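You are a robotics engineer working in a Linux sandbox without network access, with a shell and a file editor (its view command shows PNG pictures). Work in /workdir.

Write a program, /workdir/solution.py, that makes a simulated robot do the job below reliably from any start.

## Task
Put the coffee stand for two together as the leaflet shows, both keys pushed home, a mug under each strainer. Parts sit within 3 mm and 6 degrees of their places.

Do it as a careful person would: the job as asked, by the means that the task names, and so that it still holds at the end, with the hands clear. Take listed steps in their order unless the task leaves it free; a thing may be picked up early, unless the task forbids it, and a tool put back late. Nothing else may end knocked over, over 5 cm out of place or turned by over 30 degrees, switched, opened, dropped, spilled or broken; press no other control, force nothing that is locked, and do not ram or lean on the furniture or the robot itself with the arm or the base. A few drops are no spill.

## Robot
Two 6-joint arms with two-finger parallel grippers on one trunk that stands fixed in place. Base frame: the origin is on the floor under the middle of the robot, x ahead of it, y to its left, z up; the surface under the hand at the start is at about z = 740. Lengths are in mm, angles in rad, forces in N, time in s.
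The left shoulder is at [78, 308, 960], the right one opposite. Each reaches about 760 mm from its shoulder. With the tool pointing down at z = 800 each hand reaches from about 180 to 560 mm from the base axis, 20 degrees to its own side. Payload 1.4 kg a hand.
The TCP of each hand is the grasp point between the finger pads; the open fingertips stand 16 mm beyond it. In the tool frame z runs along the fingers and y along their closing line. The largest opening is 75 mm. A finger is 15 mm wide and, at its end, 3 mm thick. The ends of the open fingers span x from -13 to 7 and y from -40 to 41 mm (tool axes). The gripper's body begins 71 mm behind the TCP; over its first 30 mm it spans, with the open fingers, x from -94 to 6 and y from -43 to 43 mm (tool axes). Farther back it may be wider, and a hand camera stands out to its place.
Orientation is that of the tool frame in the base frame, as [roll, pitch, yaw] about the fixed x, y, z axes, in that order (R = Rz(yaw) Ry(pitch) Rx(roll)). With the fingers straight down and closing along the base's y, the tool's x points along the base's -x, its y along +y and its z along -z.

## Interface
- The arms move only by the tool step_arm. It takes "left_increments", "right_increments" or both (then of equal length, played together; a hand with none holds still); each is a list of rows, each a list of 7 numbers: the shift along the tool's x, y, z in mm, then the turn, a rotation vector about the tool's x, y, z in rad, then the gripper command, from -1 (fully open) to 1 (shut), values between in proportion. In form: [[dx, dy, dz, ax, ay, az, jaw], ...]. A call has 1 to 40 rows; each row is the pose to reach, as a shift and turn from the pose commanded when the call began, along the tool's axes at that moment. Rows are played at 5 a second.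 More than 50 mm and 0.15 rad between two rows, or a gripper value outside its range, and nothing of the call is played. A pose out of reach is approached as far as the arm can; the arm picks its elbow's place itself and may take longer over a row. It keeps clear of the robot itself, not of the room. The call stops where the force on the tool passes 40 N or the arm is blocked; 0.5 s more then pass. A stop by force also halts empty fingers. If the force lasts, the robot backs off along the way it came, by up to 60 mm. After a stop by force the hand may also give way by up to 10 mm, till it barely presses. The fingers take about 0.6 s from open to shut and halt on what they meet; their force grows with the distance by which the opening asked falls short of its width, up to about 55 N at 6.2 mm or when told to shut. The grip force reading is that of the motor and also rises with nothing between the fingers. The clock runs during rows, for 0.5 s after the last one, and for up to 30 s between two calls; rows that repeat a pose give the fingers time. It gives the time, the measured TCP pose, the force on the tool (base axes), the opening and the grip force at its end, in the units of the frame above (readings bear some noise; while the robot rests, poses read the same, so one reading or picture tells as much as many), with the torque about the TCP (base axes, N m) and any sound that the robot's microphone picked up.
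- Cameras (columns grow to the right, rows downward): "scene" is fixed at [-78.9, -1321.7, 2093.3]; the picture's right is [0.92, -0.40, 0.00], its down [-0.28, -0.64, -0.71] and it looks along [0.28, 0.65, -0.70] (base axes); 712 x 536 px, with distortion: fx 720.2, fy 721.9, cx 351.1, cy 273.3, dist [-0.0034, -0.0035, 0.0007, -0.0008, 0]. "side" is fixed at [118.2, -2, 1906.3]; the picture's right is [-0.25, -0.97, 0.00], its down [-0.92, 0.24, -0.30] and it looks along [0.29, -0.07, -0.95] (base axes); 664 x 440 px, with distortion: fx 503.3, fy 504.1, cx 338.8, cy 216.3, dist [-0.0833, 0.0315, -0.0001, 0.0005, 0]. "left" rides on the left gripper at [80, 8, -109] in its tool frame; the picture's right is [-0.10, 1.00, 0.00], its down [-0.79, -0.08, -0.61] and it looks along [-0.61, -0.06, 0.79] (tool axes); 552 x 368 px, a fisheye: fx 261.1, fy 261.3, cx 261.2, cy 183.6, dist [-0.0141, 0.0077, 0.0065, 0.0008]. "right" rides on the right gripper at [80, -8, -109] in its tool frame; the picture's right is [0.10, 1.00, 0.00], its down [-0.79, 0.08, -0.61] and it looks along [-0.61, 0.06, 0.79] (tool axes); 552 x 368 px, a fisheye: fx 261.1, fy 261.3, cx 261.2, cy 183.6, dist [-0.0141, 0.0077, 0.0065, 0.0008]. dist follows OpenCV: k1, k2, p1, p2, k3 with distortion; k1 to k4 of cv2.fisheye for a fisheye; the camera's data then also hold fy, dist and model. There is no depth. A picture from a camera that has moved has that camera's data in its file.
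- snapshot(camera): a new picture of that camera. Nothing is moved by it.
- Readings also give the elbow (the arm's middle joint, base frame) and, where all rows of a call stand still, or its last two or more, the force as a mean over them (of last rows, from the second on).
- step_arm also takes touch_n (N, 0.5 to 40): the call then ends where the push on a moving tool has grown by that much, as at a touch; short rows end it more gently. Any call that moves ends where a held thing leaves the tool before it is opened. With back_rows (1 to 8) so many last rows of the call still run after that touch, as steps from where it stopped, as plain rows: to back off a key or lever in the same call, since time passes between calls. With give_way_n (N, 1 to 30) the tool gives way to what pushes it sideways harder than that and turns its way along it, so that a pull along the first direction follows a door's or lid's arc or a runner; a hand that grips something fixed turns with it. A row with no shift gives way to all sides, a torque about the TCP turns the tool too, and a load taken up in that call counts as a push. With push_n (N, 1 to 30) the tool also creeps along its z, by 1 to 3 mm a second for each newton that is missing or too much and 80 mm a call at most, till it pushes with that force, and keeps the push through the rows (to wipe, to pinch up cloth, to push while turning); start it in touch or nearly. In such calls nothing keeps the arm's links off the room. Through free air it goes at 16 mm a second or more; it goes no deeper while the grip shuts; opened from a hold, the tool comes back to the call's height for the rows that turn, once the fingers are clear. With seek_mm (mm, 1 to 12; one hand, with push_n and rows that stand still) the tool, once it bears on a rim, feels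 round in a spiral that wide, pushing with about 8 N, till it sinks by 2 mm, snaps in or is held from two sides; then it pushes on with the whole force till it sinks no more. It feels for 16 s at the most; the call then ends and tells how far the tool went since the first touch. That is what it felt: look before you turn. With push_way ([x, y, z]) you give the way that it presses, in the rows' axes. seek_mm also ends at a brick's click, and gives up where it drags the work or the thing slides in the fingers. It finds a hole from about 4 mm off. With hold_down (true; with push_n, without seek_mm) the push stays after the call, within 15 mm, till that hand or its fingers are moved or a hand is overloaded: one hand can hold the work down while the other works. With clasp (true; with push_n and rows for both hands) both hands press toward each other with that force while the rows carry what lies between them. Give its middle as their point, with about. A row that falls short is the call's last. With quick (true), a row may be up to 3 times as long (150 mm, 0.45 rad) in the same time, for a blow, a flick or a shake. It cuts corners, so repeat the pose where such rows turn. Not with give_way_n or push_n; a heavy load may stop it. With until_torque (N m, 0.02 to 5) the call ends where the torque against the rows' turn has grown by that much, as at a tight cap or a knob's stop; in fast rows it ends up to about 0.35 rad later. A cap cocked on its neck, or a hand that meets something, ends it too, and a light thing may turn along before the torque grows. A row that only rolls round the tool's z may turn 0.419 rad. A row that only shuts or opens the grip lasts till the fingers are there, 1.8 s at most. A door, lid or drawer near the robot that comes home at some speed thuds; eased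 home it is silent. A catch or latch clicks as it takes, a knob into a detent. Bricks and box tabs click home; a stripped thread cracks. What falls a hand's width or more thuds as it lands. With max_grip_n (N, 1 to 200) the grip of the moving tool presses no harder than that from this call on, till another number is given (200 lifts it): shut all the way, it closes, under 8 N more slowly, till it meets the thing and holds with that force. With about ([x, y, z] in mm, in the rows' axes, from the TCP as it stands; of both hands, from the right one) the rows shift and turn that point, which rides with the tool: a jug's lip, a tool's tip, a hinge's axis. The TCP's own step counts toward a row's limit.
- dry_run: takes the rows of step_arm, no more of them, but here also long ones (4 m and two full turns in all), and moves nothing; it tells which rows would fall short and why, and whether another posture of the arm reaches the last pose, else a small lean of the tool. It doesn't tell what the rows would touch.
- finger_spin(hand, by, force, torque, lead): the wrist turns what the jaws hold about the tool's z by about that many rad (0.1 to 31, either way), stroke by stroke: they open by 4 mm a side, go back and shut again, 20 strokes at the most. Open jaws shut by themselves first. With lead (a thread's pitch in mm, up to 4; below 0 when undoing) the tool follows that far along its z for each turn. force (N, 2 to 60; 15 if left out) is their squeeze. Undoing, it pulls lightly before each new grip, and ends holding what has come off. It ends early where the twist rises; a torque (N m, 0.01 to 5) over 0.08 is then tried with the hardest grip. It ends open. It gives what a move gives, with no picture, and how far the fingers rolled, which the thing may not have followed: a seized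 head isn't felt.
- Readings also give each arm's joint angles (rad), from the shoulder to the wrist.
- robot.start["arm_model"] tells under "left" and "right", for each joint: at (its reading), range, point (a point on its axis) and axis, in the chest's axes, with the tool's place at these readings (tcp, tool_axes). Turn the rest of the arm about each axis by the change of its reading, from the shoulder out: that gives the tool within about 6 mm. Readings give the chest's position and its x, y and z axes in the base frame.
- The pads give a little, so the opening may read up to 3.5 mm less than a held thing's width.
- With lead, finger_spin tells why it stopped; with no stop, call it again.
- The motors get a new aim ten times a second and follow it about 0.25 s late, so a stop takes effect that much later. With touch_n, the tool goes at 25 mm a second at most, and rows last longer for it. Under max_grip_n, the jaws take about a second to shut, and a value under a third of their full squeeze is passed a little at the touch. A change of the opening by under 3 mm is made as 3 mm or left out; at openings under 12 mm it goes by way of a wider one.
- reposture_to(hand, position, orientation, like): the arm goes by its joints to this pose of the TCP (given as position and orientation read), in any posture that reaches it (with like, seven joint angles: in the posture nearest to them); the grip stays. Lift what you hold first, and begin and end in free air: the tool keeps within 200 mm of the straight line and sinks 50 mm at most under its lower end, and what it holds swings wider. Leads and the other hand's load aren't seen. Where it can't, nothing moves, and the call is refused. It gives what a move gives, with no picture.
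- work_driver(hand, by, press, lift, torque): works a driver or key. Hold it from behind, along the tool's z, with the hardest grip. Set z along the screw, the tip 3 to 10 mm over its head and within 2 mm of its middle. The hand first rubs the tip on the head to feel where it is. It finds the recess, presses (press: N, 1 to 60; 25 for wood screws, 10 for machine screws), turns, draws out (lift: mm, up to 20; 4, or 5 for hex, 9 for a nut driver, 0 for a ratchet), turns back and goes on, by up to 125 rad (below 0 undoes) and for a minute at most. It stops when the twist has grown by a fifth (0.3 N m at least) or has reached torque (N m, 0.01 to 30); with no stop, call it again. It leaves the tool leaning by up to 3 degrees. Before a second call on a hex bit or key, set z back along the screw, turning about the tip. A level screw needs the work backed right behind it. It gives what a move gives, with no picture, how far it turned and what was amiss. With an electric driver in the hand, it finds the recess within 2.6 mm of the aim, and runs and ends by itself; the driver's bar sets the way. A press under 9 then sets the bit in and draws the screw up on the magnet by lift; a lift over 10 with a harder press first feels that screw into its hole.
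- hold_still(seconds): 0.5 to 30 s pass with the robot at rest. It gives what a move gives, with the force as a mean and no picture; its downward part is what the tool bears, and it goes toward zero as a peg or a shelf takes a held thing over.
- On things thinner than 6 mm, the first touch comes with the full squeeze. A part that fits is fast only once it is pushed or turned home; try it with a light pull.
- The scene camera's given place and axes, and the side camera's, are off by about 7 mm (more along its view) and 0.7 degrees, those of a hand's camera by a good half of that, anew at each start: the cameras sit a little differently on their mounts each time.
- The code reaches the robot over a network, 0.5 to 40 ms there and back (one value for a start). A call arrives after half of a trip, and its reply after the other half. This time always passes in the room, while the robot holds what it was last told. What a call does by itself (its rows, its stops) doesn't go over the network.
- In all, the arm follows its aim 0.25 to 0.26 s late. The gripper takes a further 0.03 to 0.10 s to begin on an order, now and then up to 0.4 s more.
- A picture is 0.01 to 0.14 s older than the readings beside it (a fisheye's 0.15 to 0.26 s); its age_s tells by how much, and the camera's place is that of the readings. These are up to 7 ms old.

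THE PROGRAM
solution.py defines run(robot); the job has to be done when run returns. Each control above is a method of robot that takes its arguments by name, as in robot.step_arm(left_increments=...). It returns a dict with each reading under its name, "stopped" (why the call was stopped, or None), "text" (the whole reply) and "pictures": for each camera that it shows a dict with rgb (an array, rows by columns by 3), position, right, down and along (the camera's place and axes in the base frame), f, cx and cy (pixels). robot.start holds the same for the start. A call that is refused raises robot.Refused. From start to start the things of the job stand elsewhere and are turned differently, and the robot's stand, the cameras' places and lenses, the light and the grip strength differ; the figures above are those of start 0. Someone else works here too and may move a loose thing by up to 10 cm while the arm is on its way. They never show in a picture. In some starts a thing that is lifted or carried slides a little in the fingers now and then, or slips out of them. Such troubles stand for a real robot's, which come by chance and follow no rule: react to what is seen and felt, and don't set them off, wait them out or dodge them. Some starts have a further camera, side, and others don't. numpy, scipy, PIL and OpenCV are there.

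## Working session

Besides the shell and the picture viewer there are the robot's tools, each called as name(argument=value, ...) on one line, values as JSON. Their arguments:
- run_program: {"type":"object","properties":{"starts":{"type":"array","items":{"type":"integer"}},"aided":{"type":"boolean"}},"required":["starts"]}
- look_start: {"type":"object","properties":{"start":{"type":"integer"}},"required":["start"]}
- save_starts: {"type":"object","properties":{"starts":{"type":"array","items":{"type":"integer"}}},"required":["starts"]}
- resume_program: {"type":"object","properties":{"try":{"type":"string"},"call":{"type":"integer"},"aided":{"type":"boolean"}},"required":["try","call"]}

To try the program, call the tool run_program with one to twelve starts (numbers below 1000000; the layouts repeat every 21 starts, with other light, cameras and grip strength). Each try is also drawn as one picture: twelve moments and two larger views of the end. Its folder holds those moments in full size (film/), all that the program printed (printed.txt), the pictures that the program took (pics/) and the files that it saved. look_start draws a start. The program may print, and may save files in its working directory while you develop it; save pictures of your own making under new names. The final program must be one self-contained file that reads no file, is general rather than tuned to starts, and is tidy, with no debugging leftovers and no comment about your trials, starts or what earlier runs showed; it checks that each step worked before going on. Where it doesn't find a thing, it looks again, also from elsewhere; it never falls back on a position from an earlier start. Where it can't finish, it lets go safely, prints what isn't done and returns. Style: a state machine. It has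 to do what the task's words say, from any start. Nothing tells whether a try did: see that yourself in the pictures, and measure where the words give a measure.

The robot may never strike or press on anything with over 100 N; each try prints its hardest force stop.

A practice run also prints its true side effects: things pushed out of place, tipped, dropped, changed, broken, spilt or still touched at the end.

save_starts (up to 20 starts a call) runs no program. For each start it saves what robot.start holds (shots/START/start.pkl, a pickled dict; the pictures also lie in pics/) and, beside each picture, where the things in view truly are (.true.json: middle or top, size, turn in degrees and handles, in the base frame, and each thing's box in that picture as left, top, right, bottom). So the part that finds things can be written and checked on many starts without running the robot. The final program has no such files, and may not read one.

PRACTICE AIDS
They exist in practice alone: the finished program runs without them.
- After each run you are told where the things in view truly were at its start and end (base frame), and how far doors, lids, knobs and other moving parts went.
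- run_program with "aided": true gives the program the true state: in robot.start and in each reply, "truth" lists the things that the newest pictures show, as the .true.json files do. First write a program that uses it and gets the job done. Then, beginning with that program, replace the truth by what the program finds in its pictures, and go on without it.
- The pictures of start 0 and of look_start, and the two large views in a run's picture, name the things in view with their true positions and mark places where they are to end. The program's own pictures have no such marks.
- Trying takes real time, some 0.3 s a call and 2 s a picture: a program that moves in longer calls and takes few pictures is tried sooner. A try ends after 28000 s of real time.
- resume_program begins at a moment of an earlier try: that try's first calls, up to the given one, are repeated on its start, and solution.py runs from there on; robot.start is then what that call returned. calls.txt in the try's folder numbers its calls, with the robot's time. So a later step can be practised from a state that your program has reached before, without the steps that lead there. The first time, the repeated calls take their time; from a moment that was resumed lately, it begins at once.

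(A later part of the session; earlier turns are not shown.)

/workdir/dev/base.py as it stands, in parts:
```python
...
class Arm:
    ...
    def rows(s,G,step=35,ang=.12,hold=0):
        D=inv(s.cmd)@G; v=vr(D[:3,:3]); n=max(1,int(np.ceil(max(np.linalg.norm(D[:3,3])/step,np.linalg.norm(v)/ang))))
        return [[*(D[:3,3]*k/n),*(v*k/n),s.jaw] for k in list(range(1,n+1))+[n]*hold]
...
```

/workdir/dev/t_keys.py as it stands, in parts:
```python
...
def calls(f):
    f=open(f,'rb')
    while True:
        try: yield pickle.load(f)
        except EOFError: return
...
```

```bash
cd /workdir; cat src/e_world.py
```

```text
# ---------------------------------------------------------------------------------------------------- world

class Thing:
    """A part of the stand or a fixture. Its status: missing, fixed, loose, held or fitted."""

    def __init__(self, name, shape, belief):
        self.name, self.shape, self.kind, self.status = name, shape, KINDS.get(name), "missing"
        self.frame, self.confirmed, self.dropped, self.looks = Frame(belief, pose(), np.zeros(6)), False, False, 0
        self.hints, self.decoys = [], []  # poses near which it may well be when it is missing, and where it wasn't

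    def put(self, status, local, sigmas, parent=None):
        self.status = status
        self.frame.put(local, sigmas, parent, self.shape.middle)

    @property
    def pose(self):
        return self.frame.pose

    @property
    def points(self):
        return carry(self.pose, self.shape.skin[:, :3])

    @property
    def rests(self):
        return SAME if not self.kind else self.kind.landings if self.dropped else self.kind.rests

    @property
    def lookalikes(self):
        return loft(*[self.kind.lookalikes @ upset for upset in (pose(), *self.kind.upsets * self.dropped)])

    def lose(self, *hints):
        if self.status == "loose":
            self.decoys.append(self.pose)
        self.hints, self.status = list(hints), "missing"


class Limb:
    """What is known of one arm: its linkage, its camera, its fingers and what they hold."""

    def __init__(self, belief, hand, reply):
        self.hand, self.held, self.grasp = hand, None, None
        self.linkage = Linkage(belief, hand, np.zeros(6))
        self.fingers = [Thing("finger", shape, belief) for shape in FINGERS]
        self.read(reply)
        mount = inverse(self.reading) @ camera_pose(reply["pictures"][hand])
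        self.camera = Frame(belief, mount, spread((3.5, 2.5, 4.5), 0.4), self.linkage)

    def read(self, reply):
        axes = Rotation.from_euler("xyz", reply[self.hand + "_orientation"]).as_matrix()
        self.reading = pose(reply[self.hand + "_position"], axes)
        self.gap = reply[self.hand + "_finger_gap"]
        self.force = np.array(reply[self.hand + "_contact_force"])
        self.linkage.moved_to(backward(self.hand, self.reading)[0])
        for side, finger in zip(SIDES, self.fingers):
            finger.put("fixed", shift(y=side * self.gap / 2), spread(0.15, 0.1), self.linkage)

    @property
    def pose(self):
        return self.linkage.pose

    def unload(self):
        self.held, self.linkage.load = None, (0.0, np.zeros(3))

    def hand_and_load(self):
        load = [place_balls(self.held.frame.local, self.held.shape.skin)] if self.held else []
        return loft(hand_balls(self.hand, self.gap), *load)

    def balls(self, tool=None, margin=0):
        """The arm as balls, where it is or with its tool at a pose, and with a margin round all but the fingers."""
        angles = self.linkage.true_angles if tool is None else self.linkage.reach(tool)[0]
        balls = place_balls(self.linkage.stance, arm_balls(self.hand, angles, hand_balls(self.hand, self.gap)))
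        balls[len(FINGER_BALLS):, 3] += margin
        return balls


@dataclass
class Sighting:
    merit: float
    pose: np.ndarray
    sigmas: np.ndarray
    fit: Fit


GOOD_FIT = 0.45
WITHIN_REACH = np.any([length(PLAN - waist[:2]) < 840 for waist in WAIST.values()], 0)
FIT_FLOOR = np.diag(spread(0.2, 0.15) ** 2)


class World:
    """The things and the arms as they are believed to be, and how pictures correct that."""

    def __init__(self, reply):
        self.belief = Belief()
        self.limbs = {hand: Limb(self.belief, hand, reply) for hand in HANDS}
        self.cameras = {hand: limb.camera for hand, limb in self.limbs.items()}
        for name, picture in reply["pictures"].items():
            if name not in HANDS:
                self.cameras[name] = Frame(self.belief, camera_pose(picture), spread((4, 4, 7), 0.5))
        self.table, self.used = np.zeros((2, *PLAN.shape[:2]), np.uint8)  # its top, and where the things came
        self.things, self.still = [], False

    def read(self, reply):
        self.still = False
        for limb in self.limbs.values():
            limb.read(reply)

    def add(self, name, shape):
        self.things.append(Thing(name, shape, self.belief))
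        return self.things[-1]

    def present(self):
        return [thing for thing in self.things if thing.status != "missing"]

    def named(self, name):
        return [thing for thing in self.things if thing.name == name]

    def missing(self):
        return [thing for thing in self.things if thing.status == "missing" and thing.shape is not LEAFLET]

    def doubtful(self):
        return [thing for thing in self.things if thing.status == "loose" and not thing.confirmed
                and thing.shape is not LEAFLET]

    def holder(self, part):
        return next((limb for limb in self.limbs.values() if limb.held is part), None)

    def add_fixtures(self):
        """Turns the base's frame to the back, and adds the rests that the board, crest and strainers came on."""
        (base,), (leaflet,), (crest,), strainers = map(self.named, ("base", "leaflet", "crest", "strainer"))
        if (base.pose[:3, 3] - [60, 0, 0]) @ base.pose[:3, Y] < 0:
            base.frame.rename(turn(Z, 180))
        if leaflet.status == "missing":
            leaflet.put("fixed", base.pose @ shift(y=270), spread((50, 25, 0), (0, 0, 8)))
        base.status = leaflet.status = "fixed"
        fill(self.used, loft(*[thing.points for thing in self.present()]), 1)
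        self.add("battens", BATTENS).put("fixed", pose(), np.zeros(6), base.frame)
        first, second = (part.pose[:3, 3] for part in strainers)
        rack = pose((first + second) / 2 - [0, 0, 27], rotation(Z, np.arctan2(*(second - first)[1::-1])))
        for name, shape, placed, parts in (("rack", RACK, rack, strainers), ("holder", HOLDER, crest.pose @ shift(z=-4), [crest])):
            fixture = self.add(name, shape)
            fixture.put("fixed", placed, spread((4, 4, 0.5), (0.2, 0.2, 1.5)))
            for part in parts:
                part.put("loose", inverse(placed) @ part.pose, spread((1.5, 1.5, 0.5), (1, 1, 3)), fixture.frame)

    def likely_spot(self, visited):
        """Where on the table to look next for the missing things. The strainers come side by side."""
        for found, other in itertools.permutations(self.named("strainer")):
            if found.status == "loose" and other.status == "missing" and not self.named("rack"):
                other.hints = list(found.pose @ shift(ENDS * 95))
        hints = [hint[:2, 3] for thing in self.missing() for hint in thing.hints]
        fresh = [spot for spot in hints if cdist([spot], visited).min() > 30]
        middle = np.mean(hints[:1] or [thing.pose[:2, 3] for thing in self.present()] or [(400, 0)], 0)
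        table = PLAN[cv2.erode(self.table | (length(PLAN - (450, 0)) < 200), np.ones((20, 20))) > 0]
        promise = np.minimum(cdist(table, visited).min(1), 200) - 0.25 * length(table - middle)
        return fresh[0] if fresh else table[promise.argmax()]

    def hold(self, limb, part, grasp):
        """Notes that a hand has shut on a part, which lines that up with the pads."""
        if self.holder(part):
            self.holder(part).unload()
        astray = to_twist(inverse(limb.pose) @ part.pose @ grasp.tools)
        local = from_twist(astray * [1, 0, 1, 0, 1, 0]) @ inverse(grasp.tools)
        limb.held, limb.grasp, limb.linkage.load = part, grasp, (part.kind.mass, carry(local, [part.shape.middle])[0])
        part.put("held", local, spread(0.5, 0.8 if part.kind.snug else 1.5), limb.linkage)

    def loosen(self, part, share=1.0):
        """Allows for a part's having slid or turned between the pads, which leave flat faces little room to tilt."""
        tilt = 0.6 if part.kind.snug else 2
        part.frame.shake(share * spread((3, 0.7, 3), (tilt, 5, tilt)), inverse(part.frame.local)[:3, 3])

    def in_plain_sight(self, view, thing):
        """Whether most of a thing's outline should show in a view."""
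        relative = inverse(view.frame.pose) @ thing.pose
        outline = thing.shape.edges[facing(thing.shape.edges, relative)[0]]
        shown = visible_edges(view, thing.shape, relative, self.blockers(view.frame)(thing), 0.05)
        return facing(shown, relative)[0].sum() > 0.5 * len(outline)

    def judge(self, view, thing, fit):
        """Confirms a loose thing that fits from near by. One that doesn't fit is doubted, and then given up."""
        close = view.fisheye and apart(thing.pose, view.frame.pose)[0] < 330 + thing.shape.radius
        if fit.quality < GOOD_FIT:
            if (close or not view.fisheye) and thing.kind and self.in_plain_sight(view, thing):
                if close or not thing.confirmed:
                    thing.lose(thing.pose)
                thing.confirmed, thing.looks = False, 0
        elif close and not thing.confirmed and fit.points > 20:
            worth = merit(view, thing.shape, thing.pose, fit, self.blockers(view.frame)(thing), 1)
            rival = self.spot(view, thing) if thing.dropped else None
            if rival and rival.merit > worth + 0.04:
                self.adopt(view, thing, rival)
            elif worth < (0.25 if fit.quality < 0.66 else 0.06) and thing.shape is not LEAFLET:
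                thing.lose()
            else:
                thing.confirmed = not thing.kind or self.turn_right(view, thing) > 4

    def lift(self, part):
        """How far a part has to rise to be clear of what it rests on or in."""
        raised = part.status == "loose" and part.name == "board" and part.pose[Z, 3] > TABLE + 100
        return 55 if raised else {"strainer": 84, "crest": 30}.get(part.name, 24)

    def stops(self, part):
        """Where a part can be put down for a while: a strainer or the crest in its rest, others on the table."""
        others = [thing for thing in self.present() if thing is not part and thing.status != "held"]
        if part.name == "strainer":
            stops = flat(self.named("rack")[0].pose @ shift(ENDS * 47.5, 0, 27)[:, None] @ ALL_ROUND)
            scene = Scene([thing for thing in others if thing.name != "rack"])
            return stops[scene.clearance(place_balls(stops, part.shape.skin)).min(1) > 4]
        if part.name == "crest":
            return self.named("holder")[0].pose @ shift(z=4) @ BOTH_WAYS
        free = self.table & cv2.dilate(self.used, np.ones((35, 35)))
        for corners in [carry(thing.pose, thing.shape.corners) for thing in others] + TRUNK.solids:
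            fill(free, corners, 0)
        room = cv2.distanceTransform(free, cv2.DIST_L2, 5) * CELL
        rest = part.kind.rests[0]
        rest = shift(*-carry(rest, [part.shape.middle])[0, :2]) @ rest
        near = np.min([length(PLAN - waist[:2]) for waist in WAIST.values()], 0) < 540
        spots = RANDOM.permutation(PLAN[(room > 40) & near])[:8000]
        stops = shift(*spots.T, TABLE) @ turn(Z, RANDOM.uniform(0, 360, len(spots))) @ rest
        rows, columns = cells(carry(stops, part.shape.skin[::3, :3])).T
        return stops[room[rows, columns].min(0) > 28][:260]

    def blockers(self, camera):
        """Everything that can hide something from a camera frame, as a function of the thing that is looked at."""
        solids, balls = self.present(), []
        extra = []
        for limb in self.limbs.values():
            if camera is limb.camera:
                solids += limb.fingers
                extra.append((PALM, limb.pose))
                balls.append(limb.balls()[-14:-3])
            else:
                balls.append(limb.balls() + [0, 0, 0, 3])
        placed = {thing: (thing.shape, thing.pose) for thing in solids}
        return lambda target: Blockers([item for thing, item in placed.items() if thing is not target] + extra,
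                                       loft(*balls))

    def relative(self, view, thing):
        """A thing's pose in the camera's frame, and how a twist of it there depends on the belief."""
        placed = thing.pose
        rows = adjoint(inverse(placed)) @ (thing.frame.jacobian() - view.frame.jacobian())
        return inverse(view.frame.pose) @ placed, rows

    def observe(self, view, things):
        """Fits these things to a picture and learns from it. Gives the fits of those that should show."""
        before = self.belief.mean.copy(), self.belief.covariance.copy()
        for _ in range(3):
            blockers, camera = self.blockers(view.frame), inverse(view.frame.pose)
            shown = {thing: visible_edges(view, thing.shape, camera @ thing.pose, blockers(thing), 3)
                     for thing in things}
            shown = {thing: edges for thing, edges in sorted(shown.items(), key=lambda item: -len(item[1]))
                     if len(edges) >= 12}
            resting = {thing: edges for thing, edges in shown.items() if thing.status != "held"}
            guessed = self.align(view, resting)
            blockers = self.blockers(view.frame)
            fits = {thing: self.measure(view, thing, blockers(thing)) for thing in shown}
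            agreeing = sum(fits[thing].points for thing in resting if fits[thing].quality > GOOD_FIT)
            if not guessed or agreeing > 0.5 * sum(map(len, resting.values())):
                return fits
            self.belief.mean, self.belief.covariance = (values.copy() for values in before)
        blockers = self.blockers(view.frame)
        return {thing: self.measure(view, thing, blockers(thing)) for thing in shown if thing not in resting}

    def align(self, view, shown):
        """Where the camera's pose is still rough, matches all things at once. Tells whether it did."""
        if not shown:
            return False
        anchor = min(shown, key=lambda thing: np.trace(self.belief.about(self.relative(view, thing)[1])[:3, :3]))
        relative, rows = self.relative(view, anchor)
        edges = Edges.joined([edges.moved(inverse(anchor.pose) @ thing.pose) for thing, edges in shown.items()])
        rates, covariance = pixel_rates(view, edges.points, relative).reshape(-1, 6), self.belief.about(rows)
        normal = rates.T @ rates / len(edges)
        if np.trace(normal @ covariance) < 4 ** 2:
            return False
        self.belief.learn(rows, normal, normal @ search(view, edges, relative, covariance), FIT_FLOOR)
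        return True

    def measure(self, view, thing, blockers):
        relative, rows = self.relative(view, thing)
        covariance = self.belief.about(rows) + FIT_FLOOR
        edges = visible_edges(view, thing.shape, relative, blockers, 3)
        fit = fit_edges(view, thing.shape, relative, covariance, blockers, search(view, edges, relative, covariance))
        if fit.quality > GOOD_FIT and len(edges) > 3:
            self.belief.learn(rows, fit.information, fit.pull, roughness(edges.points, inverse(relative)[:3, 3]))
        return fit

    def map_table(self, view):
        """Adds what the view shows of the table's top, within the arms' reach, to the plan of it."""
        wood = (view.from_above(view.likeness["table"], TABLE) > 0.45) & WITHIN_REACH
        wood = cv2.morphologyEx(np.uint8(wood), cv2.MORPH_OPEN, np.ones((9, 9))) | self.table
        if wood.any():
            self.table = cv2.fillConvexPoly(wood, cv2.convexHull(cv2.findNonZero(wood)), 1)

    def unexplained(self, view, sought):
        """The pixels that no known thing accounts for. What was dropped may also lie on the base."""
        mask = np.ones(view.rgb.shape[:2], np.uint8)
        known = [thing for thing in self.present() if thing is not sought and not (sought.dropped and thing.shape is BASE)]
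        solids = [carry(thing.pose, corners) for thing in known for corners in thing.shape.solids[:thing.shape.clear]]
        for limb in self.limbs.values():
            if view.frame is limb.camera:
                solids += [carry(finger.pose, corners) for finger in limb.fingers for corners in finger.shape.solids]
            else:
                solids += [row[:3] + (row[3] + 10) * np.r_[np.eye(3), -np.eye(3)] for row in limb.balls()]
        for corners in solids + TRUNK.solids * (not view.fisheye):
            pixels = view.pixels(carry(inverse(view.frame.pose), corners))
            if view.shows(pixels).any():
                cv2.fillConvexPoly(mask, cv2.convexHull(pixels.round().astype(np.int32)), 0)
        return mask

    def spot(self, view, thing):
        """The best sighting in a picture of a thing that is taken for missing, or None if it has too little merit."""
        shape, blockers, mask = thing.shape, self.blockers(view.frame)(thing), self.unexplained(view, thing)
        likeness, sightings = view.likeness[shape.colour] * mask, []
        poses = resting(shape, thing.rests, view, likeness, self.table)
        scores = showing(view, shape, poses, likeness, 5)
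        play = spread((5, 5, 5), (1, 1, 6)) if thing.name == "board" else spread((5, 5, 0.4), (0.2, 0.2, 6))
        guesses = [(placed, play, 1) for placed in distinct(shape, poses, scores, 8, 100)]
        if thing.dropped and view.fisheye and guesses:
            seeds = distinct(shape, poses, scores, 24, 40)
            guesses += [(placed, spread(4, 6), 0.9) for placed in leaning(shape, seeds, view, likeness)]
        decoys = [decoy for other in self.named(thing.name) for decoy in other.decoys if not view.fisheye]
        for placed, play, share in guesses:
            placed, fit = settle(view, shape, placed, play, blockers)
            averted = shape is LEAFLET and placed[:2, Y] @ placed[:2, 3] < 0
            if fit.quality > GOOD_FIT and not averted and all(apart(decoy, placed)[0] > 25 for decoy in decoys):
                share *= max(0.8 * thing.dropped, grounding(view, shape, placed, blockers))
                sigmas = play * [12, 12, 1, 1, 1, 1] + thing.dropped * spread((0, 0, 3), (3, 3, 0))
                sightings.append(Sighting(share * merit(view, shape, placed, fit, blockers, mask), placed, sigmas, fit))
        for hint in thing.hints if view.fisheye else ():
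            placed, fit = settle(view, shape, hint, spread((7, 7, 3), (4, 4, 8)), blockers)
            if fit.quality > GOOD_FIT and fit.points > 30 and not self.taken(thing, placed):
                worth = 0.8 * merit(view, shape, placed, fit, blockers, 1)
                sightings.append(Sighting(worth, placed, spread((9, 9, 3), 4), fit))
        best = max(sightings, key=lambda sighting: sighting.merit, default=None)
        return best if best and best.merit > 0.42 else None

    def adopt(self, view, thing, sighting):
        """Takes a thing to lie as it was sighted, until further looks confirm that or not."""
        thing.put("loose", sighting.pose, sighting.sigmas)
        self.belief.learn(self.relative(view, thing)[1], sighting.fit.information, np.zeros(6), FIT_FLOOR)
        thing.confirmed, thing.looks = False, 0

    def taken(self, thing, placed):
        """Whether another thing of the same kind is known to be at a pose."""
        return any(other.name == thing.name and other is not thing and apart(other.pose, placed)[0] < 15
                   for other in self.present())

    def turn_right(self, view, thing, trust=0):
        """Turns a thing to that one of its lookalike poses which a picture bears out best. Tells by how much."""
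        blockers, turns = self.blockers(view.frame)(thing), thing.lookalikes
        support = np.r_[trust, np.zeros(len(turns) - 1)]
        for index, placed in enumerate(inverse(view.frame.pose) @ thing.pose @ turns):
            edges = visible_edges(view, thing.shape, placed, blockers, 0.3)
            pixels, normals, steps = view.project(edges, placed)
            support[index] += steps @ (view.pick(view.edge_map(3), view.direction(normals), pixels) - 0.4)
        best = support.argmax()
        if apart(turns[best], pose())[1] > 7:
            frame = thing.frame
            thing.put(thing.status, frame.local @ turns[best], spread((3, 3, 1), (0.5, 0.5, 4)), frame.parent)
            self.measure(view, thing, blockers)
        return support[best] - support[apart(turns[best], turns)[1] > 20].max(initial=-np.inf)


def roughness(points, eye):
    """The covariance that a fit of these edge points has at best. A small thing's distance and turn show poorly."""
    middle, scatter = points.mean(0), np.cov(points.T) + np.eye(3)
    depth = 0.4 * (middle - eye) / np.sqrt(np.trace(scatter))
    floor, change = FIT_FLOOR.copy(), adjoint(pose(middle))
    floor[:3, :3] += np.outer(depth, depth)
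    floor[3:, 3:] += 0.3 ** 2 * np.linalg.inv(np.trace(scatter) * np.eye(3) - scatter)
    return change @ floor @ change.T


def settle(view, shape, placed, sigmas, blockers):
    """Fits a shape near a pose, without learning from it."""
    relative, covariance = inverse(view.frame.pose) @ placed, pivoted(placed, shape.middle, sigmas)
    start = search(view, visible_edges(view, shape, relative, blockers, 3), relative, covariance)
    fit = fit_edges(view, shape, relative, covariance, blockers, start)
    return placed @ from_twist(fit.twist), fit


def merit(view, shape, placed, fit, blockers, unexplained):
    """How strongly a view bears out a fitted shape, by its edges and its colour."""
    camera, points = view.frame.pose, carry(placed, shape.body)
    pixels = view.pixels(carry(inverse(camera), points))
    seen = view.shows(pixels) & ~blockers.hide(camera[:3, 3], points)
    if not seen.any():
        return 0
    colour = view.pick((view.likeness[shape.colour] * unexplained)[None], 0, pixels[seen]).mean()
    return np.sqrt(seen.mean()) * fit.quality * min(1, colour / 0.6)


def grounding(view, shape, placed, blockers):
    """How much of the table's colour shows round a shape's outline."""
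    relative = inverse(view.frame.pose) @ placed
    edges = visible_edges(view, shape, relative, blockers, 3)
    outline, normals, _ = view.project(edges[facing(edges, relative)[0]], relative)
    ground = view.likeness["table"] + view.likeness["teak"] * (shape is STRAINER)
    return min(1, 0.2 + view.pick(ground[None], 0, outline + 5 * normals).mean() / 0.35) if len(outline) else 0
```

```bash
cd /workdir; cat dev/t_keys.py; cat dev/lg.sh; python3 dev/t_keys.py 19_1 19_9 19_0 19_2 19_3 19_8 19_14 19_15 2>&1 | cut -c1-400 | head -90
```

```text
# t_keys.py run_start.. : keys' true offsets over time
import sys,glob,pickle,re,numpy as np
def calls(f):
    f=open(f,'rb')
    while True:
        try: yield pickle.load(f)
        except EOFError: return
for a in sys.argv[1:]:
    r,s=a.split('_');d=f'/workdir/runs/{int(r):03d}_start{s}';st={}
    for l in open(d+'/log.txt'):
        m=re.match(r'STATE #(\d+) t=\S+ real=\S+ (\w+) ?(\w*)',l)
        if m: st[int(m[1])]=st.get(int(m[1]),'')+' '+m[2][:4]+(':'+m[3][:3] if m[2]=='fetch' else '') if m[2] in('fetch','drive','inspect','insert','check') else st.get(int(m[1]),'')
    posts={};last={};out=a+':';on=False
    for n,name,k,rep in calls(d+'/calls.pkl'):
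        tr=rep.get('truth');tr=tr if isinstance(tr,list) else (tr or {}).get('things',[])
        for t in tr if name=='snapshot' else ():
            if t['name']=='top board' and t['centre'][2]>950 and t['centre'][2]<957: B=t
            if t['name']=='wooden key' and abs(t['centre'][2]-972)<2 and 'B' in dir():
                y=np.radians(B['yaw']);v=(np.array(t['centre'])-B['centre'])[:2]@[np.cos(y),np.sin(y)]
                if abs(abs(v)-125)<20 and last.get(v>0)!=round(v): last[v>0]=round(v);out+=f" [{rep.get('clock',0):.0f}s {v:+.0f}]";on=True
        if on and n in st: out+=st[n]
    print(out,'end',rep.get('clock'));del B
#!/bin/bash
# lg.sh run_start from to [all]
d=$(ls -d /workdir/runs/$(printf %03d ${1%_*})_start${1#*_}); awk -v a=$2 -v b=$3 -v all=$4 '{ if (match($0,/#[0-9]+/)) n=substr($0,RSTART+1,RLENGTH-1)+0; if (n>=a && n<=b && (all || $0 !~ /^  #/)) print }' $d/log.txt | sed -E 's/ +/ /g; s/\[ /[/g; s/ \]/]/g' | cut -c1-${W:-200}
19_1: [0s +143] driv chec [0s +125] fetc:key inse [0s -143] [0s +126] driv [0s -142] [0s +125] chec [0s -126] [0s +130] insp chec chec driv chec [0s -129] [0s +126] fetc:cre inse [0s -128] chec [0s -129] [0s +125] fetc:str fetc:str fetc:str inse chec fetc:str fetc:str inse [0s -128] [0s +126] chec insp chec driv chec [0s -126] [0s +128] chec driv chec [0s -129] [0s +126] end None
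19_9: [0s +141] driv chec [0s +126] fetc:key inse [0s +131] [0s -142] [0s +126] driv [0s +121] chec [0s +127] [0s -125] insp chec chec fetc:cre inse [0s +128] chec fetc:str fetc:str inse inse chec fetc:str fetc:str inse chec end 1980.1
19_0: [0s -142] driv [0s -143] chec [0s -125] fetc:key fetc:key inse [0s +143] driv [0s +141] chec [0s +126] [0s -127] [0s +125] [0s -128] insp chec chec fetc:cre inse [0s +126] [0s -127] chec [0s +125] fetc:str fetc:str inse chec fetc:str fetc:str inse chec insp chec chec end None
19_2: [0s -141] driv chec [0s -126] [0s -125] fetc:key fetc:key inse [0s +144] driv [0s +143] chec [0s -128] [0s +126] [0s -129] [0s +125] insp chec driv chec [0s -126] [0s +126] [0s -125] [0s +127] chec fetc:cre inse chec fetc:str fetc:str inse inse chec fetc:str fetc:str inse inse chec insp chec chec end None
19_3: [0s -141] [0s -143] driv [0s -142] chec [0s -126] fetc:key fetc:key inse [0s +144] driv [0s +143] chec [0s -127] [0s +126] insp chec chec fetc:cre inse chec fetc:str fetc:str inse chec fetc:str fetc:str inse inse inse chec insp chec chec end None
19_8: [0s +142] driv chec [0s +124] fetc:key inse driv [0s -144] chec [0s -126] [0s +129] [0s -125] [0s +130] insp chec chec driv chec [0s -130] [0s +126] fetc:cre [0s -129] [0s -130] [0s +125] inse chec fetc:str fetc:str inse inse inse inse inse inse chec fetc:str fetc:str inse [0s +126] inse chec [0s +125] insp chec driv chec [0s -126] [0s +126] [0s -125] [0s +127] chec end None
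19_14: [0s -143] driv [0s -144] chec [0s -125] fetc:key fetc:key inse [0s +143] [0s -128] [0s -125] driv [0s -122] chec [0s +126] [0s -127] insp chec chec fetc:cre inse [0s +128] [0s -126] [0s +126] [0s -128] chec [0s +125] [0s -129] [0s +126] [0s -128] fetc:str fetc:str inse chec fetc:str fetc:str inse chec insp chec driv chec [0s +127] [0s -126] [0s +128] [0s -125] chec driv chec [0s +126] [0s -
19_15: [0s -143] driv chec [0s -125] fetc:key inse [0s -130] [0s -125] driv [0s -121] chec [0s +126] [0s -129] insp chec driv chec [0s +130] [0s -126] chec driv chec [0s +126] [0s -129] [0s +125] [0s -130] fetc:cre fetc:cre [0s -131] [0s +126] [0s -130] inse chec fetc:str fetc:str inse chec fetc:str fetc:str inse inse chec insp chec driv chec [0s +131] [0s -125] chec driv chec [0s +125] [0s -127] 
```

```bash
cd /workdir; cat > dev/t_drive.py <<'EOF'
# t_drive.py run_start from to : true places of keys, posts, board in the base's frame, call by call
import sys,pickle,numpy as np
np.set_printoptions(precision=1,suppress=True,linewidth=200)
r,s=sys.argv[1].split('_');f=open(f'/workdir/runs/{int(r):03d}_start{s}/calls.pkl','rb');a,b=map(int,sys.argv[2:4]);B=None
while True:
    try: n,name,k,rep=pickle.load(f)
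    except EOFError: break
    tr=rep.get('truth');tr=tr if isinstance(tr,list) else (tr or {}).get('things',[])
    for t in tr:
        if t['name']=='stand base' and (B is None or n<=a): B=t
    if a<=n<=b:
        y=np.radians(B['yaw']);R=np.array([[np.cos(y),np.sin(y),0],[-np.sin(y),np.cos(y),0],[0,0,1]]);o=''
        for t in sorted(tr,key=lambda t:(t['name'],(R@(np.array(t['centre'])-B['centre']))[0])):
            if t['name'] in('stand base','top board','wooden key','stand post'):
                v=R@(np.array(t['centre'])-B['centre']);o+=f" {t['name'].split()[-1][:2]}({v[0]:.1f},{v[1]:.1f}"+(f",{t['centre'][2]:.0f}" if 'key' in t['name'] or 'board' in t['name'] else '')+")"
        h=[x for x in('left','right') if x+'_increments' in k]
        if h:
            h=h[0];rows=np.array(k[h+'_increments']);p=R@(np.array(rep[h+'_position'])-B['centre'])
            print(n,h[0],len(rows),f"j{37.5*(1-rows[-1,6]):.0f} g{rep[h+'_finger_gap']} f{rep[h+'_gripper_force']}",p,R@np.array(rep[h+'_contact_force']),o)
        else: print(n,name,o)
EOF
grep -n "STATE.*drive" runs/019_start1/log.txt; grep -n "STATE.*drive" runs/019_start15/log.txt
```

```text
1192:STATE #863 t=1004 real=1324 drive key
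1307:STATE #945 t=1103 real=1436 drive key
1404:STATE #1006 t=1202 real=1529 drive key
2005:STATE #1435 t=1692 real=2091 drive key
2064:STATE #1475 t=1748 real=2144 drive key
1322:STATE #982 t=1207 real=1474 drive key
1446:STATE #1073 t=1321 real=1589 drive key
1529:STATE #1129 t=1411 real=1667 drive key
1590:STATE #1171 t=1470 real=1723 drive key
2282:STATE #1683 t=2040 real=2356 drive key
2337:STATE #1719 t=2094 real=2416 drive key
```

```bash
cd /workdir; python3 dev/t_drive.py 19_1 1008 1040; python3 dev/t_drive.py 19_15 1135 1200
```

```text
1008 r 1 j75 g74.8 f0.0 [157.5 -31.6 283.5] [-0.7  1.3  0.7]  ba(0.0,0.0) po(-125.0,0.0) po(125.0,-0.0) bo(0.0,1.0,955) ke(-126.0,0.0,972) ke(130.0,1.0,972)
1009 snapshot  ba(0.0,0.0) po(-125.0,0.0) po(125.0,-0.0) bo(0.0,1.0,955) ke(-126.0,0.0,972) ke(130.0,1.0,972)
1010 r 1 j75 g74.8 f0.0 [160.4 -33.1 283.1] [-1.3  0.2  0.7]  ba(0.0,0.0) po(-125.0,0.0) po(125.0,-0.0) bo(0.0,1.0,955) ke(-126.0,0.0,972) ke(130.0,1.0,972)
1011 r 1 j75 g74.8 f0.0 [159.9 -29.  276.8] [-2.5  4.4  3.9]  ba(0.0,0.0) po(-125.0,0.0) po(125.0,-0.0) bo(0.0,1.0,955) ke(-126.0,0.0,972) ke(130.0,1.0,972)
1012 r 1 j75 g74.8 f0.0 [157.4 -24.4 264.7] [-0.3 -0.8  1.7]  ba(0.0,0.0) po(-125.0,0.0) po(125.0,-0.0) bo(0.0,1.0,955) ke(-126.0,0.0,972) ke(130.0,1.0,972)
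1013 r 1 j75 g74.8 f0.0 [155.5 -17.5 256.5] [ 1.3 -1.9  0.9]  ba(0.0,0.0) po(-125.0,0.0) po(125.0,-0.0) bo(0.0,1.0,955) ke(-126.0,0.0,972) ke(130.0,1.0,972)
1014 r 1 j75 g74.8 f0.1 [155.1 -14.1 251.4] [-0.5  0.1  0.4]  ba(0.0,0.0) po(-125.0,0.0) po(125.0,-0.0) bo(0.0,1.0,955) ke(-126.0,0.0,972) ke(130.0,1.0,972)
1015 r 1 j75 g74.8 f0.0 [154.4 -11.1 245.2] [-0.9  2.1  2.2]  ba(0.0,0.0) po(-125.0,0.0) po(125.0,-0.0) bo(0.0,1.0,955) ke(-126.0,0.0,972) ke(130.0,1.0,972)
1016 r 1 j75 g74.8 f0.0 [152.1  -8.5 238.7] [-2.1  3.2  2.1]  ba(0.0,0.0) po(-125.0,0.0) po(125.0,-0.0) bo(0.0,1.0,955) ke(-126.0,0.0,972) ke(130.0,1.0,972)
1017 r 1 j75 g74.8 f0.1 [153.4  -4.6 235.3] [-0.  -1.5  0.9]  ba(0.0,0.0) po(-125.0,0.0) po(125.0,-0.0) bo(0.0,1.0,955) ke(-126.0,0.0,972) ke(130.0,1.0,972)
1018 r 2 j75 g74.8 f0.1 [153.3  -5.1 233.6] [-0.2 -0.1  1. ]  ba(0.0,0.0) po(-125.0,0.0) po(125.0,-0.0) bo(0.0,1.0,955) ke(-126.0,0.0,972) ke(130.0,1.0,972)
1019 r 18 j21 g29.3 f52.0 [139.6  -4.5 235.7] [ 1.1 -0.5  1.6]  ba(0.0,0.0) po(-122.0,0.0) po(128.0,1.0) bo(5.0,1.0,955) ke(-123.0,1.0,972) ke(131.0,1.0,973)
1020 r 18 j42 g42.6 f0.1 [135.9  -3.5 234.9] [ 1.  -1.  -0.2]  ba(0.0,0.0) po(-125.0,0.0) po(125.0,-0.0) bo(0.0,1.0,955) ke(-129.0,0.0,972) ke(126.0,1.0,972)
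1021 r 3 j46 g45.8 f0.0 [135.5  -3.5 234.9] [0.1 0.2 0.2]  ba(0.0,0.0) po(-125.0,0.0) po(125.0,-0.0) bo(0.0,1.0,955) ke(-129.0,0.0,972) ke(126.0,1.0,972)
1022 r 1 j46 g45.8 f0.0 [135.8  -6.2 235.6] [0.1 3.  0.8]  ba(0.0,0.0) po(-125.0,0.0) po(125.0,-0.0) bo(0.0,1.0,955) ke(-129.0,0.0,972) ke(126.0,1.0,972)
1023 r 1 j46 g45.8 f0.0 [138.3  -9.8 244.6] [-4.   6.3  2.5]  ba(0.0,0.0) po(-125.0,0.0) po(125.0,-0.0) bo(0.0,1.0,955) ke(-129.0,0.0,972) ke(126.0,1.0,972)
1024 r 1 j46 g45.8 f0.1 [137.6 -11.8 248.7] [ 2.  -3.  -3.7]  ba(0.0,0.0) po(-125.0,0.0) po(125.0,-0.0) bo(0.0,1.0,955) ke(-129.0,0.0,972) ke(126.0,1.0,972)
1025 r 1 j46 g45.8 f0.0 [138.6 -15.1 255.7] [-3.2  5.6  2.1]  ba(0.0,0.0) po(-125.0,0.0) po(125.0,-0.0) bo(0.0,1.0,955) ke(-129.0,0.0,972) ke(126.0,1.0,972)
1026 r 2 j46 g45.8 f0.0 [141.3 -24.7 268.9] [-0.  -0.5 -1.7]  ba(0.0,0.0) po(-125.0,0.0) po(125.0,-0.0) bo(0.0,1.0,955) ke(-129.0,0.0,972) ke(126.0,1.0,972)
1027 r 2 j46 g45.8 f0.1 [144.3 -31.8 284.2] [ 0.6 -0.  -1.1]  ba(0.0,0.0) po(-125.0,0.0) po(125.0,-0.0) bo(0.0,1.0,955) ke(-129.0,0.0,972) ke(126.0,1.0,972)
1028 r 1 j46 g45.8 f0.0 [144.3 -31.8 284.1] [ 0.3  0.9 -1. ]  ba(0.0,0.0) po(-125.0,0.0) po(125.0,-0.0) bo(0.0,1.0,955) ke(-129.0,0.0,972) ke(126.0,1.0,972)
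1029 snapshot  ba(0.0,0.0) po(-125.0,0.0) po(125.0,-0.0) bo(0.0,1.0,955) ke(-129.0,0.0,972) ke(126.0,1.0,972)
1030 r 13 j46 g45.8 f0.0 [ 535.5 -240.   263. ] [1.5 3.  2.6]  po(-125.0,0.0) po(125.0,-0.0) bo(0.0,1.0,955) ke(-129.0,0.0,972) ke(126.0,1.0,972)
1031 snapshot  po(-125.0,0.0) po(125.0,-0.0) bo(0.0,1.0,955) ke(-129.0,0.0,972) ke(126.0,1.0,972)
1032 l 3 j30 g30.2 f0.1 [-457.8 -252.5  267.2] [-0.5  0.3  0.3]  po(-125.0,0.0) po(125.0,-0.0) bo(0.0,1.0,955) ke(-129.0,0.0,972) ke(126.0,1.0,972)
1033 l 12 j30 g30.2 f0.0 [-389.4   32.9   91.6] [-0.2 -1.1  3. ]  ba(0.0,0.0) po(-125.0,0.0) po(125.0,-0.0) bo(0.0,1.0,955) ke(-129.0,0.0,972) ke(126.0,1.0,972)
1034 l 1 j30 g30.2 f0.0 [-389.7   32.9   91.8] [-0.3 -0.1  1.2]  ba(0.0,0.0) po(-125.0,0.0) po(125.0,-0.0) bo(0.0,1.0,955) ke(-129.0,0.0,972) ke(126.0,1.0,972)
1035 snapshot  ba(0.0,0.0) po(-125.0,0.0) po(125.0,-0.0) bo(0.0,1.0,955) ke(-129.0,0.0,972) ke(126.0,1.0,972)
1036 l 1 j30 g30.2 f0.1 [-385.6   31.8   86. ] [-2.2  2.4 -1. ]  ba(0.0,0.0) po(-125.0,0.0) po(125.0,-0.0) bo(0.0,1.0,955) ke(-129.0,0.0,972) ke(126.0,1.0,972)
1037 l 1 j30 g30.2 f0.1 [-383.7   38.4   77.9] [-0.9 -1.6  3.3]  ba(0.0,0.0) po(-125.0,0.0) po(125.0,-0.0) bo(0.0,1.0,955) ke(-129.0,0.0,972) ke(126.0,1.0,972)
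1038 l 1 j30 g30.2 f0.0 [-384.9   49.9   74.4] [ 1.  -3.5  1.9]  ba(0.0,0.0) po(-125.0,0.0) po(125.0,-0.0) bo(0.0,1.0,955) ke(-129.0,0.0,972) ke(126.0,1.0,972)
1039 l 1 j30 g30.2 f0.0 [-385.    57.5   69.8] [ 0.5 -3.1  1. ]  ba(0.0,0.0) po(-125.0,0.0) po(125.0,-0.0) bo(0.0,1.0,955) ke(-129.0,0.0,972) ke(126.0,1.0,972)
1040 l 1 j30 g30.2 f0.1 [-384.8   63.1   66.4] [ 0.9 -3.2  1.3]  ba(0.0,0.0) po(-125.0,0.0) po(125.0,-0.0) bo(0.0,1.0,955) ke(-129.0,0.0,972) ke(126.0,1.0,972)
1135 l 1 j75 g74.6 f0.1 [-158.4  -23.2  262.2] [-1.6 -6.1 -3.2]  ba(0.0,0.0) po(-125.0,0.0) po(125.0,-0.0) bo(0.0,1.0,955) ke(-129.0,0.0,972) ke(126.0,-1.0,972)
1136 l 1 j75 g74.6 f0.1 [-157.4  -18.1  254.9] [0.8 0.9 0.9]  ba(0.0,0.0) po(-125.0,0.0) po(125.0,-0.0) bo(0.0,1.0,955) ke(-129.0,0.0,972) ke(126.0,-1.0,972)
1137 l 1 j75 g74.6 f0.0 [-156.3  -15.1  249.7] [0.8 4.2 2.8]  ba(0.0,0.0) po(-125.0,0.0) po(125.0,-0.0) bo(0.0,1.0,955) ke(-129.0,0.0,972) ke(126.0,-1.0,972)
1138 l 1 j75 g74.6 f0.0 [-155.6  -11.4  243.4] [-0.  -1.2  0.7]  ba(0.0,0.0) po(-125.0,0.0) po(125.0,-0.0) bo(0.0,1.0,955) ke(-129.0,0.0,972) ke(126.0,-1.0,972)
1139 l 1 j75 g74.6 f0.1 [-154.7   -8.1  237.8] [-0.1  0.5  1.5]  ba(0.0,0.0) po(-125.0,0.0) po(125.0,-0.0) bo(0.0,1.0,955) ke(-129.0,0.0,972) ke(126.0,-1.0,972)
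1140 l 1 j75 g74.6 f0.1 [-154.3   -3.8  231.4] [2.2 5.6 1.7]  ba(0.0,0.0) po(-125.0,0.0) po(125.0,-0.0) bo(0.0,1.0,955) ke(-129.0,0.0,972) ke(126.0,-1.0,972)
1141 l 2 j75 g74.6 f0.0 [-152.8   -4.3  231.3] [0.3 0.4 1. ]  ba(0.0,0.0) po(-125.0,0.0) po(125.0,-0.0) bo(0.0,1.0,955) ke(-129.0,0.0,972) ke(126.0,-1.0,972)
1142 l 2 j75 g74.6 f0.1 [-152.8   -4.9  230.5] [1.2 1.8 0.8]  ba(0.0,0.0) po(-125.0,0.0) po(125.0,-0.0) bo(0.0,1.0,955) ke(-129.0,0.0,972) ke(126.0,-1.0,972)
1143 l 2 j75 g74.6 f0.0 [-154.1   -6.8  229.8] [0.7 1.  0.7]  ba(0.0,0.0) po(-125.0,0.0) po(125.0,-0.0) bo(0.0,1.0,955) ke(-129.0,0.0,972) ke(126.0,-1.0,972)
1144 l 2 j75 g74.6 f0.1 [-153.4   -6.4  231.4] [-0.3 -0.9 -2.6]  ba(0.0,0.0) po(-125.0,0.0) po(125.0,-0.0) bo(0.0,1.0,955) ke(-129.0,0.0,972) ke(126.0,-1.0,972)
1145 l 2 j75 g74.6 f0.0 [-154.    -5.2  236.1] [-0.  -2.1 -1.2]  ba(0.0,0.0) po(-125.0,0.0) po(125.0,-0.0) bo(0.0,1.0,955) ke(-129.0,0.0,972) ke(126.0,-1.0,972)
1146 l 18 j21 g29.1 f46.9 [-139.5   -2.5  237.6] [-1.1 -1.2 -0.6]  ba(0.0,0.0) po(-127.0,0.0) po(123.0,-0.0) bo(-5.0,1.0,955) ke(-130.0,1.0,973) ke(125.0,-1.0,972)
1147 l 18 j42 g42.4 f0.0 [-136.7   -3.3  236.9] [-0.1  2.  -0.4]  ba(0.0,0.0) po(-125.0,0.0) po(125.0,-0.0) bo(0.0,1.0,955) ke(-126.0,0.0,972) ke(130.0,-1.0,972)
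1148 l 3 j46 g45.5 f0.1 [-137.1   -3.2  236.9] [0.6 1.1 0.1]  ba(0.0,0.0) po(-125.0,0.0) po(125.0,-0.0) bo(0.0,1.0,955) ke(-126.0,0.0,972) ke(130.0,-1.0,972)
1149 l 1 j46 g45.5 f0.1 [-138.3   -5.7  237.5] [1.7 2.6 0.7]  ba(0.0,0.0) po(-125.0,0.0) po(125.0,-0.0) bo(0.0,1.0,955) ke(-126.0,0.0,972) ke(130.0,-1.0,972)
1150 l 1 j46 g45.5 f0.0 [-138.7   -9.   247.8] [-0.8 -0.3 -3.1]  ba(0.0,0.0) po(-125.0,0.0) po(125.0,-0.0) bo(0.0,1.0,955) ke(-126.0,0.0,972) ke(130.0,-1.0,972)
1151 l 1 j46 g45.5 f0.1 [-140.3  -11.2  252.8] [-0.6 -4.1 -2.9]  ba(0.0,0.0) po(-125.0,0.0) po(125.0,-0.0) bo(0.0,1.0,955) ke(-126.0,0.0,972) ke(130.0,-1.0,972)
1152 l 1 j46 g45.5 f0.1 [-139.9  -14.3  256.5] [ 0.5  1.6 -0.4]  ba(0.0,0.0) po(-125.0,0.0) po(125.0,-0.0) bo(0.0,1.0,955) ke(-126.0,0.0,972) ke(130.0,-1.0,972)
1153 l 2 j46 g45.5 f0.1 [-143.   -23.7  270. ] [-0.1  0.2 -1.9]  ba(0.0,0.0) po(-125.0,0.0) po(125.0,-0.0) bo(0.0,1.0,955) ke(-126.0,0.0,972) ke(130.0,-1.0,972)
1154 l 2 j46 g45.5 f0.1 [-145.6  -33.   287.2] [-1.6 -4.4 -3.3]  ba(0.0,0.0) po(-125.0,0.0) po(125.0,-0.0) bo(0.0,1.0,955) ke(-126.0,0.0,972) ke(130.0,-1.0,972)
1155 l 1 j46 g45.5 f0.1 [-145.2  -33.1  287.2] [-0.6 -1.3 -0.7]  ba(0.0,0.0) po(-125.0,0.0) po(125.0,-0.0) bo(0.0,1.0,955) ke(-126.0,0.0,972) ke(130.0,-1.0,972)
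1156 snapshot  ba(0.0,0.0) po(-125.0,0.0) po(125.0,-0.0) bo(0.0,1.0,955) ke(-126.0,0.0,972) ke(130.0,-1.0,972)
1157 l 13 j46 g45.5 f0.0 [-496.3 -285.8  265.3] [-0.9  3.3  2.9]  po(-125.0,0.0) po(125.0,-0.0) bo(0.0,1.0,955) ke(-126.0,0.0,972) ke(130.0,-1.0,972)
1158 snapshot  po(-125.0,0.0) po(125.0,-0.0) bo(0.0,1.0,955) ke(-126.0,0.0,972) ke(130.0,-1.0,972)
1159 l 1 j46 g45.5 f0.0 [-496.3 -285.7  265.3] [-0.4  0.2  0.7]  po(-125.0,0.0) po(125.0,-0.0) bo(0.0,1.0,955) ke(-126.0,0.0,972) ke(130.0,-1.0,972)
1160 snapshot  po(-125.0,0.0) po(125.0,-0.0) bo(0.0,1.0,955) ke(-126.0,0.0,972) ke(130.0,-1.0,972)
1161 r 11 j75 g74.6 f0.1 [ 407.9 -115.4  271.9] [ 0.3 -1.7 -0.3]  po(-125.0,0.0) po(125.0,-0.0) bo(0.0,1.0,955) ke(-126.0,0.0,972) ke(130.0,-1.0,972)
1162 r 11 j75 g74.6 f0.1 [116.4 -42.2 279.8] [ 1.  -1.4  0.5]  ba(0.0,0.0) po(-125.0,0.0) po(125.0,-0.0) bo(0.0,1.0,955) ke(-126.0,0.0,972) ke(130.0,-1.0,972)
1163 r 1 j75 g74.6 f0.2 [116.  -42.2 279.3] [ 0.4 -1.4  0.2]  ba(0.0,0.0) po(-125.0,0.0) po(125.0,-0.0) bo(0.0,1.0,955) ke(-126.0,0.0,972) ke(130.0,-1.0,972)
1164 snapshot  ba(0.0,0.0) po(-125.0,0.0) po(125.0,-0.0) bo(0.0,1.0,955) ke(-126.0,0.0,972) ke(130.0,-1.0,972)
1165 r 14 j75 g74.6 f0.1 [123.5 -22.8 279.1] [ 0.5 -5.9 -5.3]  ba(0.0,0.0) po(-125.0,0.0) po(125.0,-0.0) bo(0.0,1.0,955) ke(-126.0,0.0,972) ke(130.0,-1.0,972)
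1166 r 1 j75 g74.6 f0.1 [123.6 -22.9 279.4] [ 0.1 -2.7 -1.9]  ba(0.0,0.0) po(-125.0,0.0) po(125.0,-0.0) bo(0.0,1.0,955) ke(-126.0,0.0,972) ke(130.0,-1.0,972)
1167 snapshot  ba(0.0,0.0) po(-125.0,0.0) po(125.0,-0.0) bo(0.0,1.0,955) ke(-126.0,0.0,972) ke(130.0,-1.0,972)
1168 r 12 j75 g74.6 f0.0 [143.7 -22.4 289.7] [ 1.9 -1.5 -1.4]  ba(0.0,0.0) po(-125.0,0.0) po(125.0,-0.0) bo(0.0,1.0,955) ke(-126.0,0.0,972) ke(130.0,-1.0,972)
1169 r 11 j75 g74.6 f0.1 [134.  -27.9 286.3] [-1.4  2.1  1.6]  ba(0.0,0.0) po(-125.0,0.0) po(125.0,-0.0) bo(0.0,1.0,955) ke(-126.0,0.0,972) ke(130.0,-1.0,972)
1170 r 1 j75 g74.6 f0.0 [134.1 -27.8 286.1] [-0.6  0.8  0.8]  ba(0.0,0.0) po(-125.0,0.0) po(125.0,-0.0) bo(0.0,1.0,955) ke(-126.0,0.0,972) ke(130.0,-1.0,972)
1171 snapshot  ba(0.0,0.0) po(-125.0,0.0) po(125.0,-0.0) bo(0.0,1.0,955) ke(-126.0,0.0,972) ke(130.0,-1.0,972)
1172 r 7 j75 g74.6 f0.0 [156.4 -35.5 294.5] [ 0.7 -4.2 -2.9]  ba(0.0,0.0) po(-125.0,0.0) po(125.0,-0.0) bo(0.0,1.0,955) ke(-126.0,0.0,972) ke(130.0,-1.0,972)
1173 r 1 j75 g74.6 f0.2 [156.4 -35.5 294.6] [-0.3 -2.  -0.2]  ba(0.0,0.0) po(-125.0,0.0) po(125.0,-0.0) bo(0.0,1.0,955) ke(-126.0,0.0,972) ke(130.0,-1.0,972)
1174 snapshot  ba(0.0,0.0) po(-125.0,0.0) po(125.0,-0.0) bo(0.0,1.0,955) ke(-126.0,0.0,972) ke(130.0,-1.0,972)
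1175 r 1 j75 g74.6 f0.0 [157.  -36.3 294.3] [-0.7 -0.8 -1.9]  ba(0.0,0.0) po(-125.0,0.0) po(125.0,-0.0) bo(0.0,1.0,955) ke(-126.0,0.0,972) ke(130.0,-1.0,972)
1176 r 1 j75 g74.6 f0.0 [156.1 -31.4 286.4] [ 0.9 -1.8  0.9]  ba(0.0,0.0) po(-125.0,0.0) po(125.0,-0.0) bo(0.0,1.0,955) ke(-126.0,0.0,972) ke(130.0,-1.0,972)
1177 r 1 j75 g74.6 f0.0 [154.4 -26.3 275.1] [0.  0.1 1.9]  ba(0.0,0.0) po(-125.0,0.0) po(125.0,-0.0) bo(0.0,1.0,955) ke(-126.0,0.0,972) ke(130.0,-1.0,972)
1178 r 1 j75 g74.6 f0.1 [152.8 -20.5 266.1] [ 1.6 -4.5 -3.1]  ba(0.0,0.0) po(-125.0,0.0) po(125.0,-0.0) bo(0.0,1.0,955) ke(-126.0,0.0,972) ke(130.0,-1.0,972)
1179 r 1 j75 g74.6 f0.0 [152.3 -17.2 260.3] [ 2.3 -5.4 -2.1]  ba(0.0,0.0) po(-125.0,0.0) po(125.0,-0.0) bo(0.0,1.0,955) ke(-126.0,0.0,972) ke(130.0,-1.0,972)
1180 r 1 j75 g74.6 f0.2 [152.  -14.2 254.8] [0.3 0.3 2.7]  ba(0.0,0.0) po(-125.0,0.0) po(125.0,-0.0) bo(0.0,1.0,955) ke(-126.0,0.0,972) ke(130.0,-1.0,972)
1181 r 1 j75 g74.6 f0.0 [150.4 -10.6 248. ] [ 1.8 -4.8 -2.3]  ba(0.0,0.0) po(-125.0,0.0) po(125.0,-0.0) bo(0.0,1.0,955) ke(-126.0,0.0,972) ke(130.0,-1.0,972)
1182 r 1 j75 g74.6 f0.0 [149.7  -7.5 243. ] [ 0.3 -2.2 -1.3]  ba(0.0,0.0) po(-125.0,0.0) po(125.0,-0.0) bo(0.0,1.0,955) ke(-126.0,0.0,972) ke(130.0,-1.0,972)
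1183 r 18 j21 g29.4 f48.6 [134.3  -7.  247.8] [ 0.2 -0.3  1.4]  ba(0.0,0.0) po(-123.0,0.0) po(127.0,-0.0) bo(4.0,1.0,955) ke(-126.0,0.0,972) ke(129.0,-0.0,973)
1184 r 18 j42 g42.9 f0.1 [132.8  -6.5 247.3] [-0.9  0.2  0.5]  ba(0.0,0.0) po(-125.0,0.0) po(126.0,-0.0) bo(1.0,1.0,955) ke(-129.0,0.0,972) ke(126.0,-0.0,972)
1185 r 3 j46 g45.8 f0.0 [132.3  -7.1 246.4] [0.4 0.6 1.2]  ba(0.0,0.0) po(-125.0,0.0) po(126.0,-0.0) bo(1.0,1.0,955) ke(-129.0,0.0,972) ke(126.0,-0.0,972)
1186 r 1 j46 g45.8 f0.0 [133.   -9.2 249.1] [-0.1  2.3  0.4]  ba(0.0,0.0) po(-125.0,0.0) po(126.0,-0.0) bo(1.0,1.0,955) ke(-129.0,0.0,972) ke(126.0,-0.0,972)
1187 r 1 j46 g45.8 f0.0 [134.1 -12.9 254.2] [ 0.9 -0.3 -1.4]  ba(0.0,0.0) po(-125.0,0.0) po(126.0,-0.0) bo(1.0,1.0,955) ke(-129.0,0.0,972) ke(126.0,-0.0,972)
1188 r 1 j46 g45.8 f0.1 [134.5 -16.8 260.4] [-0.2  2.2 -1.1]  ba(0.0,0.0) po(-125.0,0.0) po(126.0,-0.0) bo(1.0,1.0,955) ke(-129.0,0.0,972) ke(126.0,-0.0,972)
1189 r 1 j46 g45.8 f0.1 [136.2 -18.3 268.7] [ 1.1 -1.2 -2.5]  ba(0.0,0.0) po(-125.0,0.0) po(126.0,-0.0) bo(1.0,1.0,955) ke(-129.0,0.0,972) ke(126.0,-0.0,972)
1190 r 2 j46 g45.8 f0.0 [138.8 -26.1 281.6] [-1.5  4.4  1.3]  ba(0.0,0.0) po(-125.0,0.0) po(126.0,-0.0) bo(1.0,1.0,955) ke(-129.0,0.0,972) ke(126.0,-0.0,972)
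1191 r 2 j46 g45.8 f0.0 [140.7 -35.4 296.3] [-0.7  1.8  0.5]  ba(0.0,0.0) po(-125.0,0.0) po(126.0,-0.0) bo(1.0,1.0,955) ke(-129.0,0.0,972) ke(126.0,-0.0,972)
1192 r 1 j46 g45.8 f0.0 [140.5 -35.4 296.1] [-0.2  0.1 -1.1]  ba(0.0,0.0) po(-125.0,0.0) po(126.0,-0.0) bo(1.0,1.0,955) ke(-129.0,0.0,972) ke(126.0,-0.0,972)
1193 snapshot  ba(0.0,0.0) po(-125.0,0.0) po(126.0,-0.0) bo(1.0,1.0,955) ke(-129.0,0.0,972) ke(126.0,-0.0,972)
1194 r 13 j46 g45.8 f0.1 [ 502.7 -290.5  271.2] [2.1 2.2 1.7]  po(-125.0,0.0) po(126.0,-0.0) bo(1.0,1.0,955) ke(-129.0,0.0,972) ke(126.0,-0.0,972)
1195 snapshot  po(-125.0,0.0) po(126.0,-0.0) bo(1.0,1.0,955) ke(-129.0,0.0,972) ke(126.0,-0.0,972)
1196 l 3 j30 g29.4 f0.1 [-496.  -286.5  264.8] [-0.6  1.   0. ]  po(-125.0,0.0) po(126.0,-0.0) bo(1.0,1.0,955) ke(-129.0,0.0,972) ke(126.0,-0.0,972)
1197 l 13 j30 g29.4 f0.1 [-383.2   33.7   59.6] [ 1.2 -2.9  2.7]  ba(0.0,0.0) po(-125.0,0.0) po(126.0,-0.0) bo(1.0,1.0,955) ke(-129.0,0.0,972) ke(126.0,-0.0,972)
1198 l 1 j30 g29.4 f0.1 [-381.3   34.    59.1] [-1.  -0.1  1.5]  ba(0.0,0.0) po(-125.0,0.0) po(126.0,-0.0) bo(1.0,1.0,955) ke(-129.0,0.0,972) ke(126.0,-0.0,972)
1199 snapshot  ba(0.0,0.0) po(-125.0,0.0) po(126.0,-0.0) bo(1.0,1.0,955) ke(-129.0,0.0,972) ke(126.0,-0.0,972)
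1200 l 1 j30 g29.4 f0.1 [-377.9   32.9   59.5] [-0.1  1.1  2.6]  ba(0.0,0.0) po(-125.0,0.0) po(126.0,-0.0) bo(1.0,1.0,955) ke(-129.0,0.0,972) ke(126.0,-0.0,972)
```

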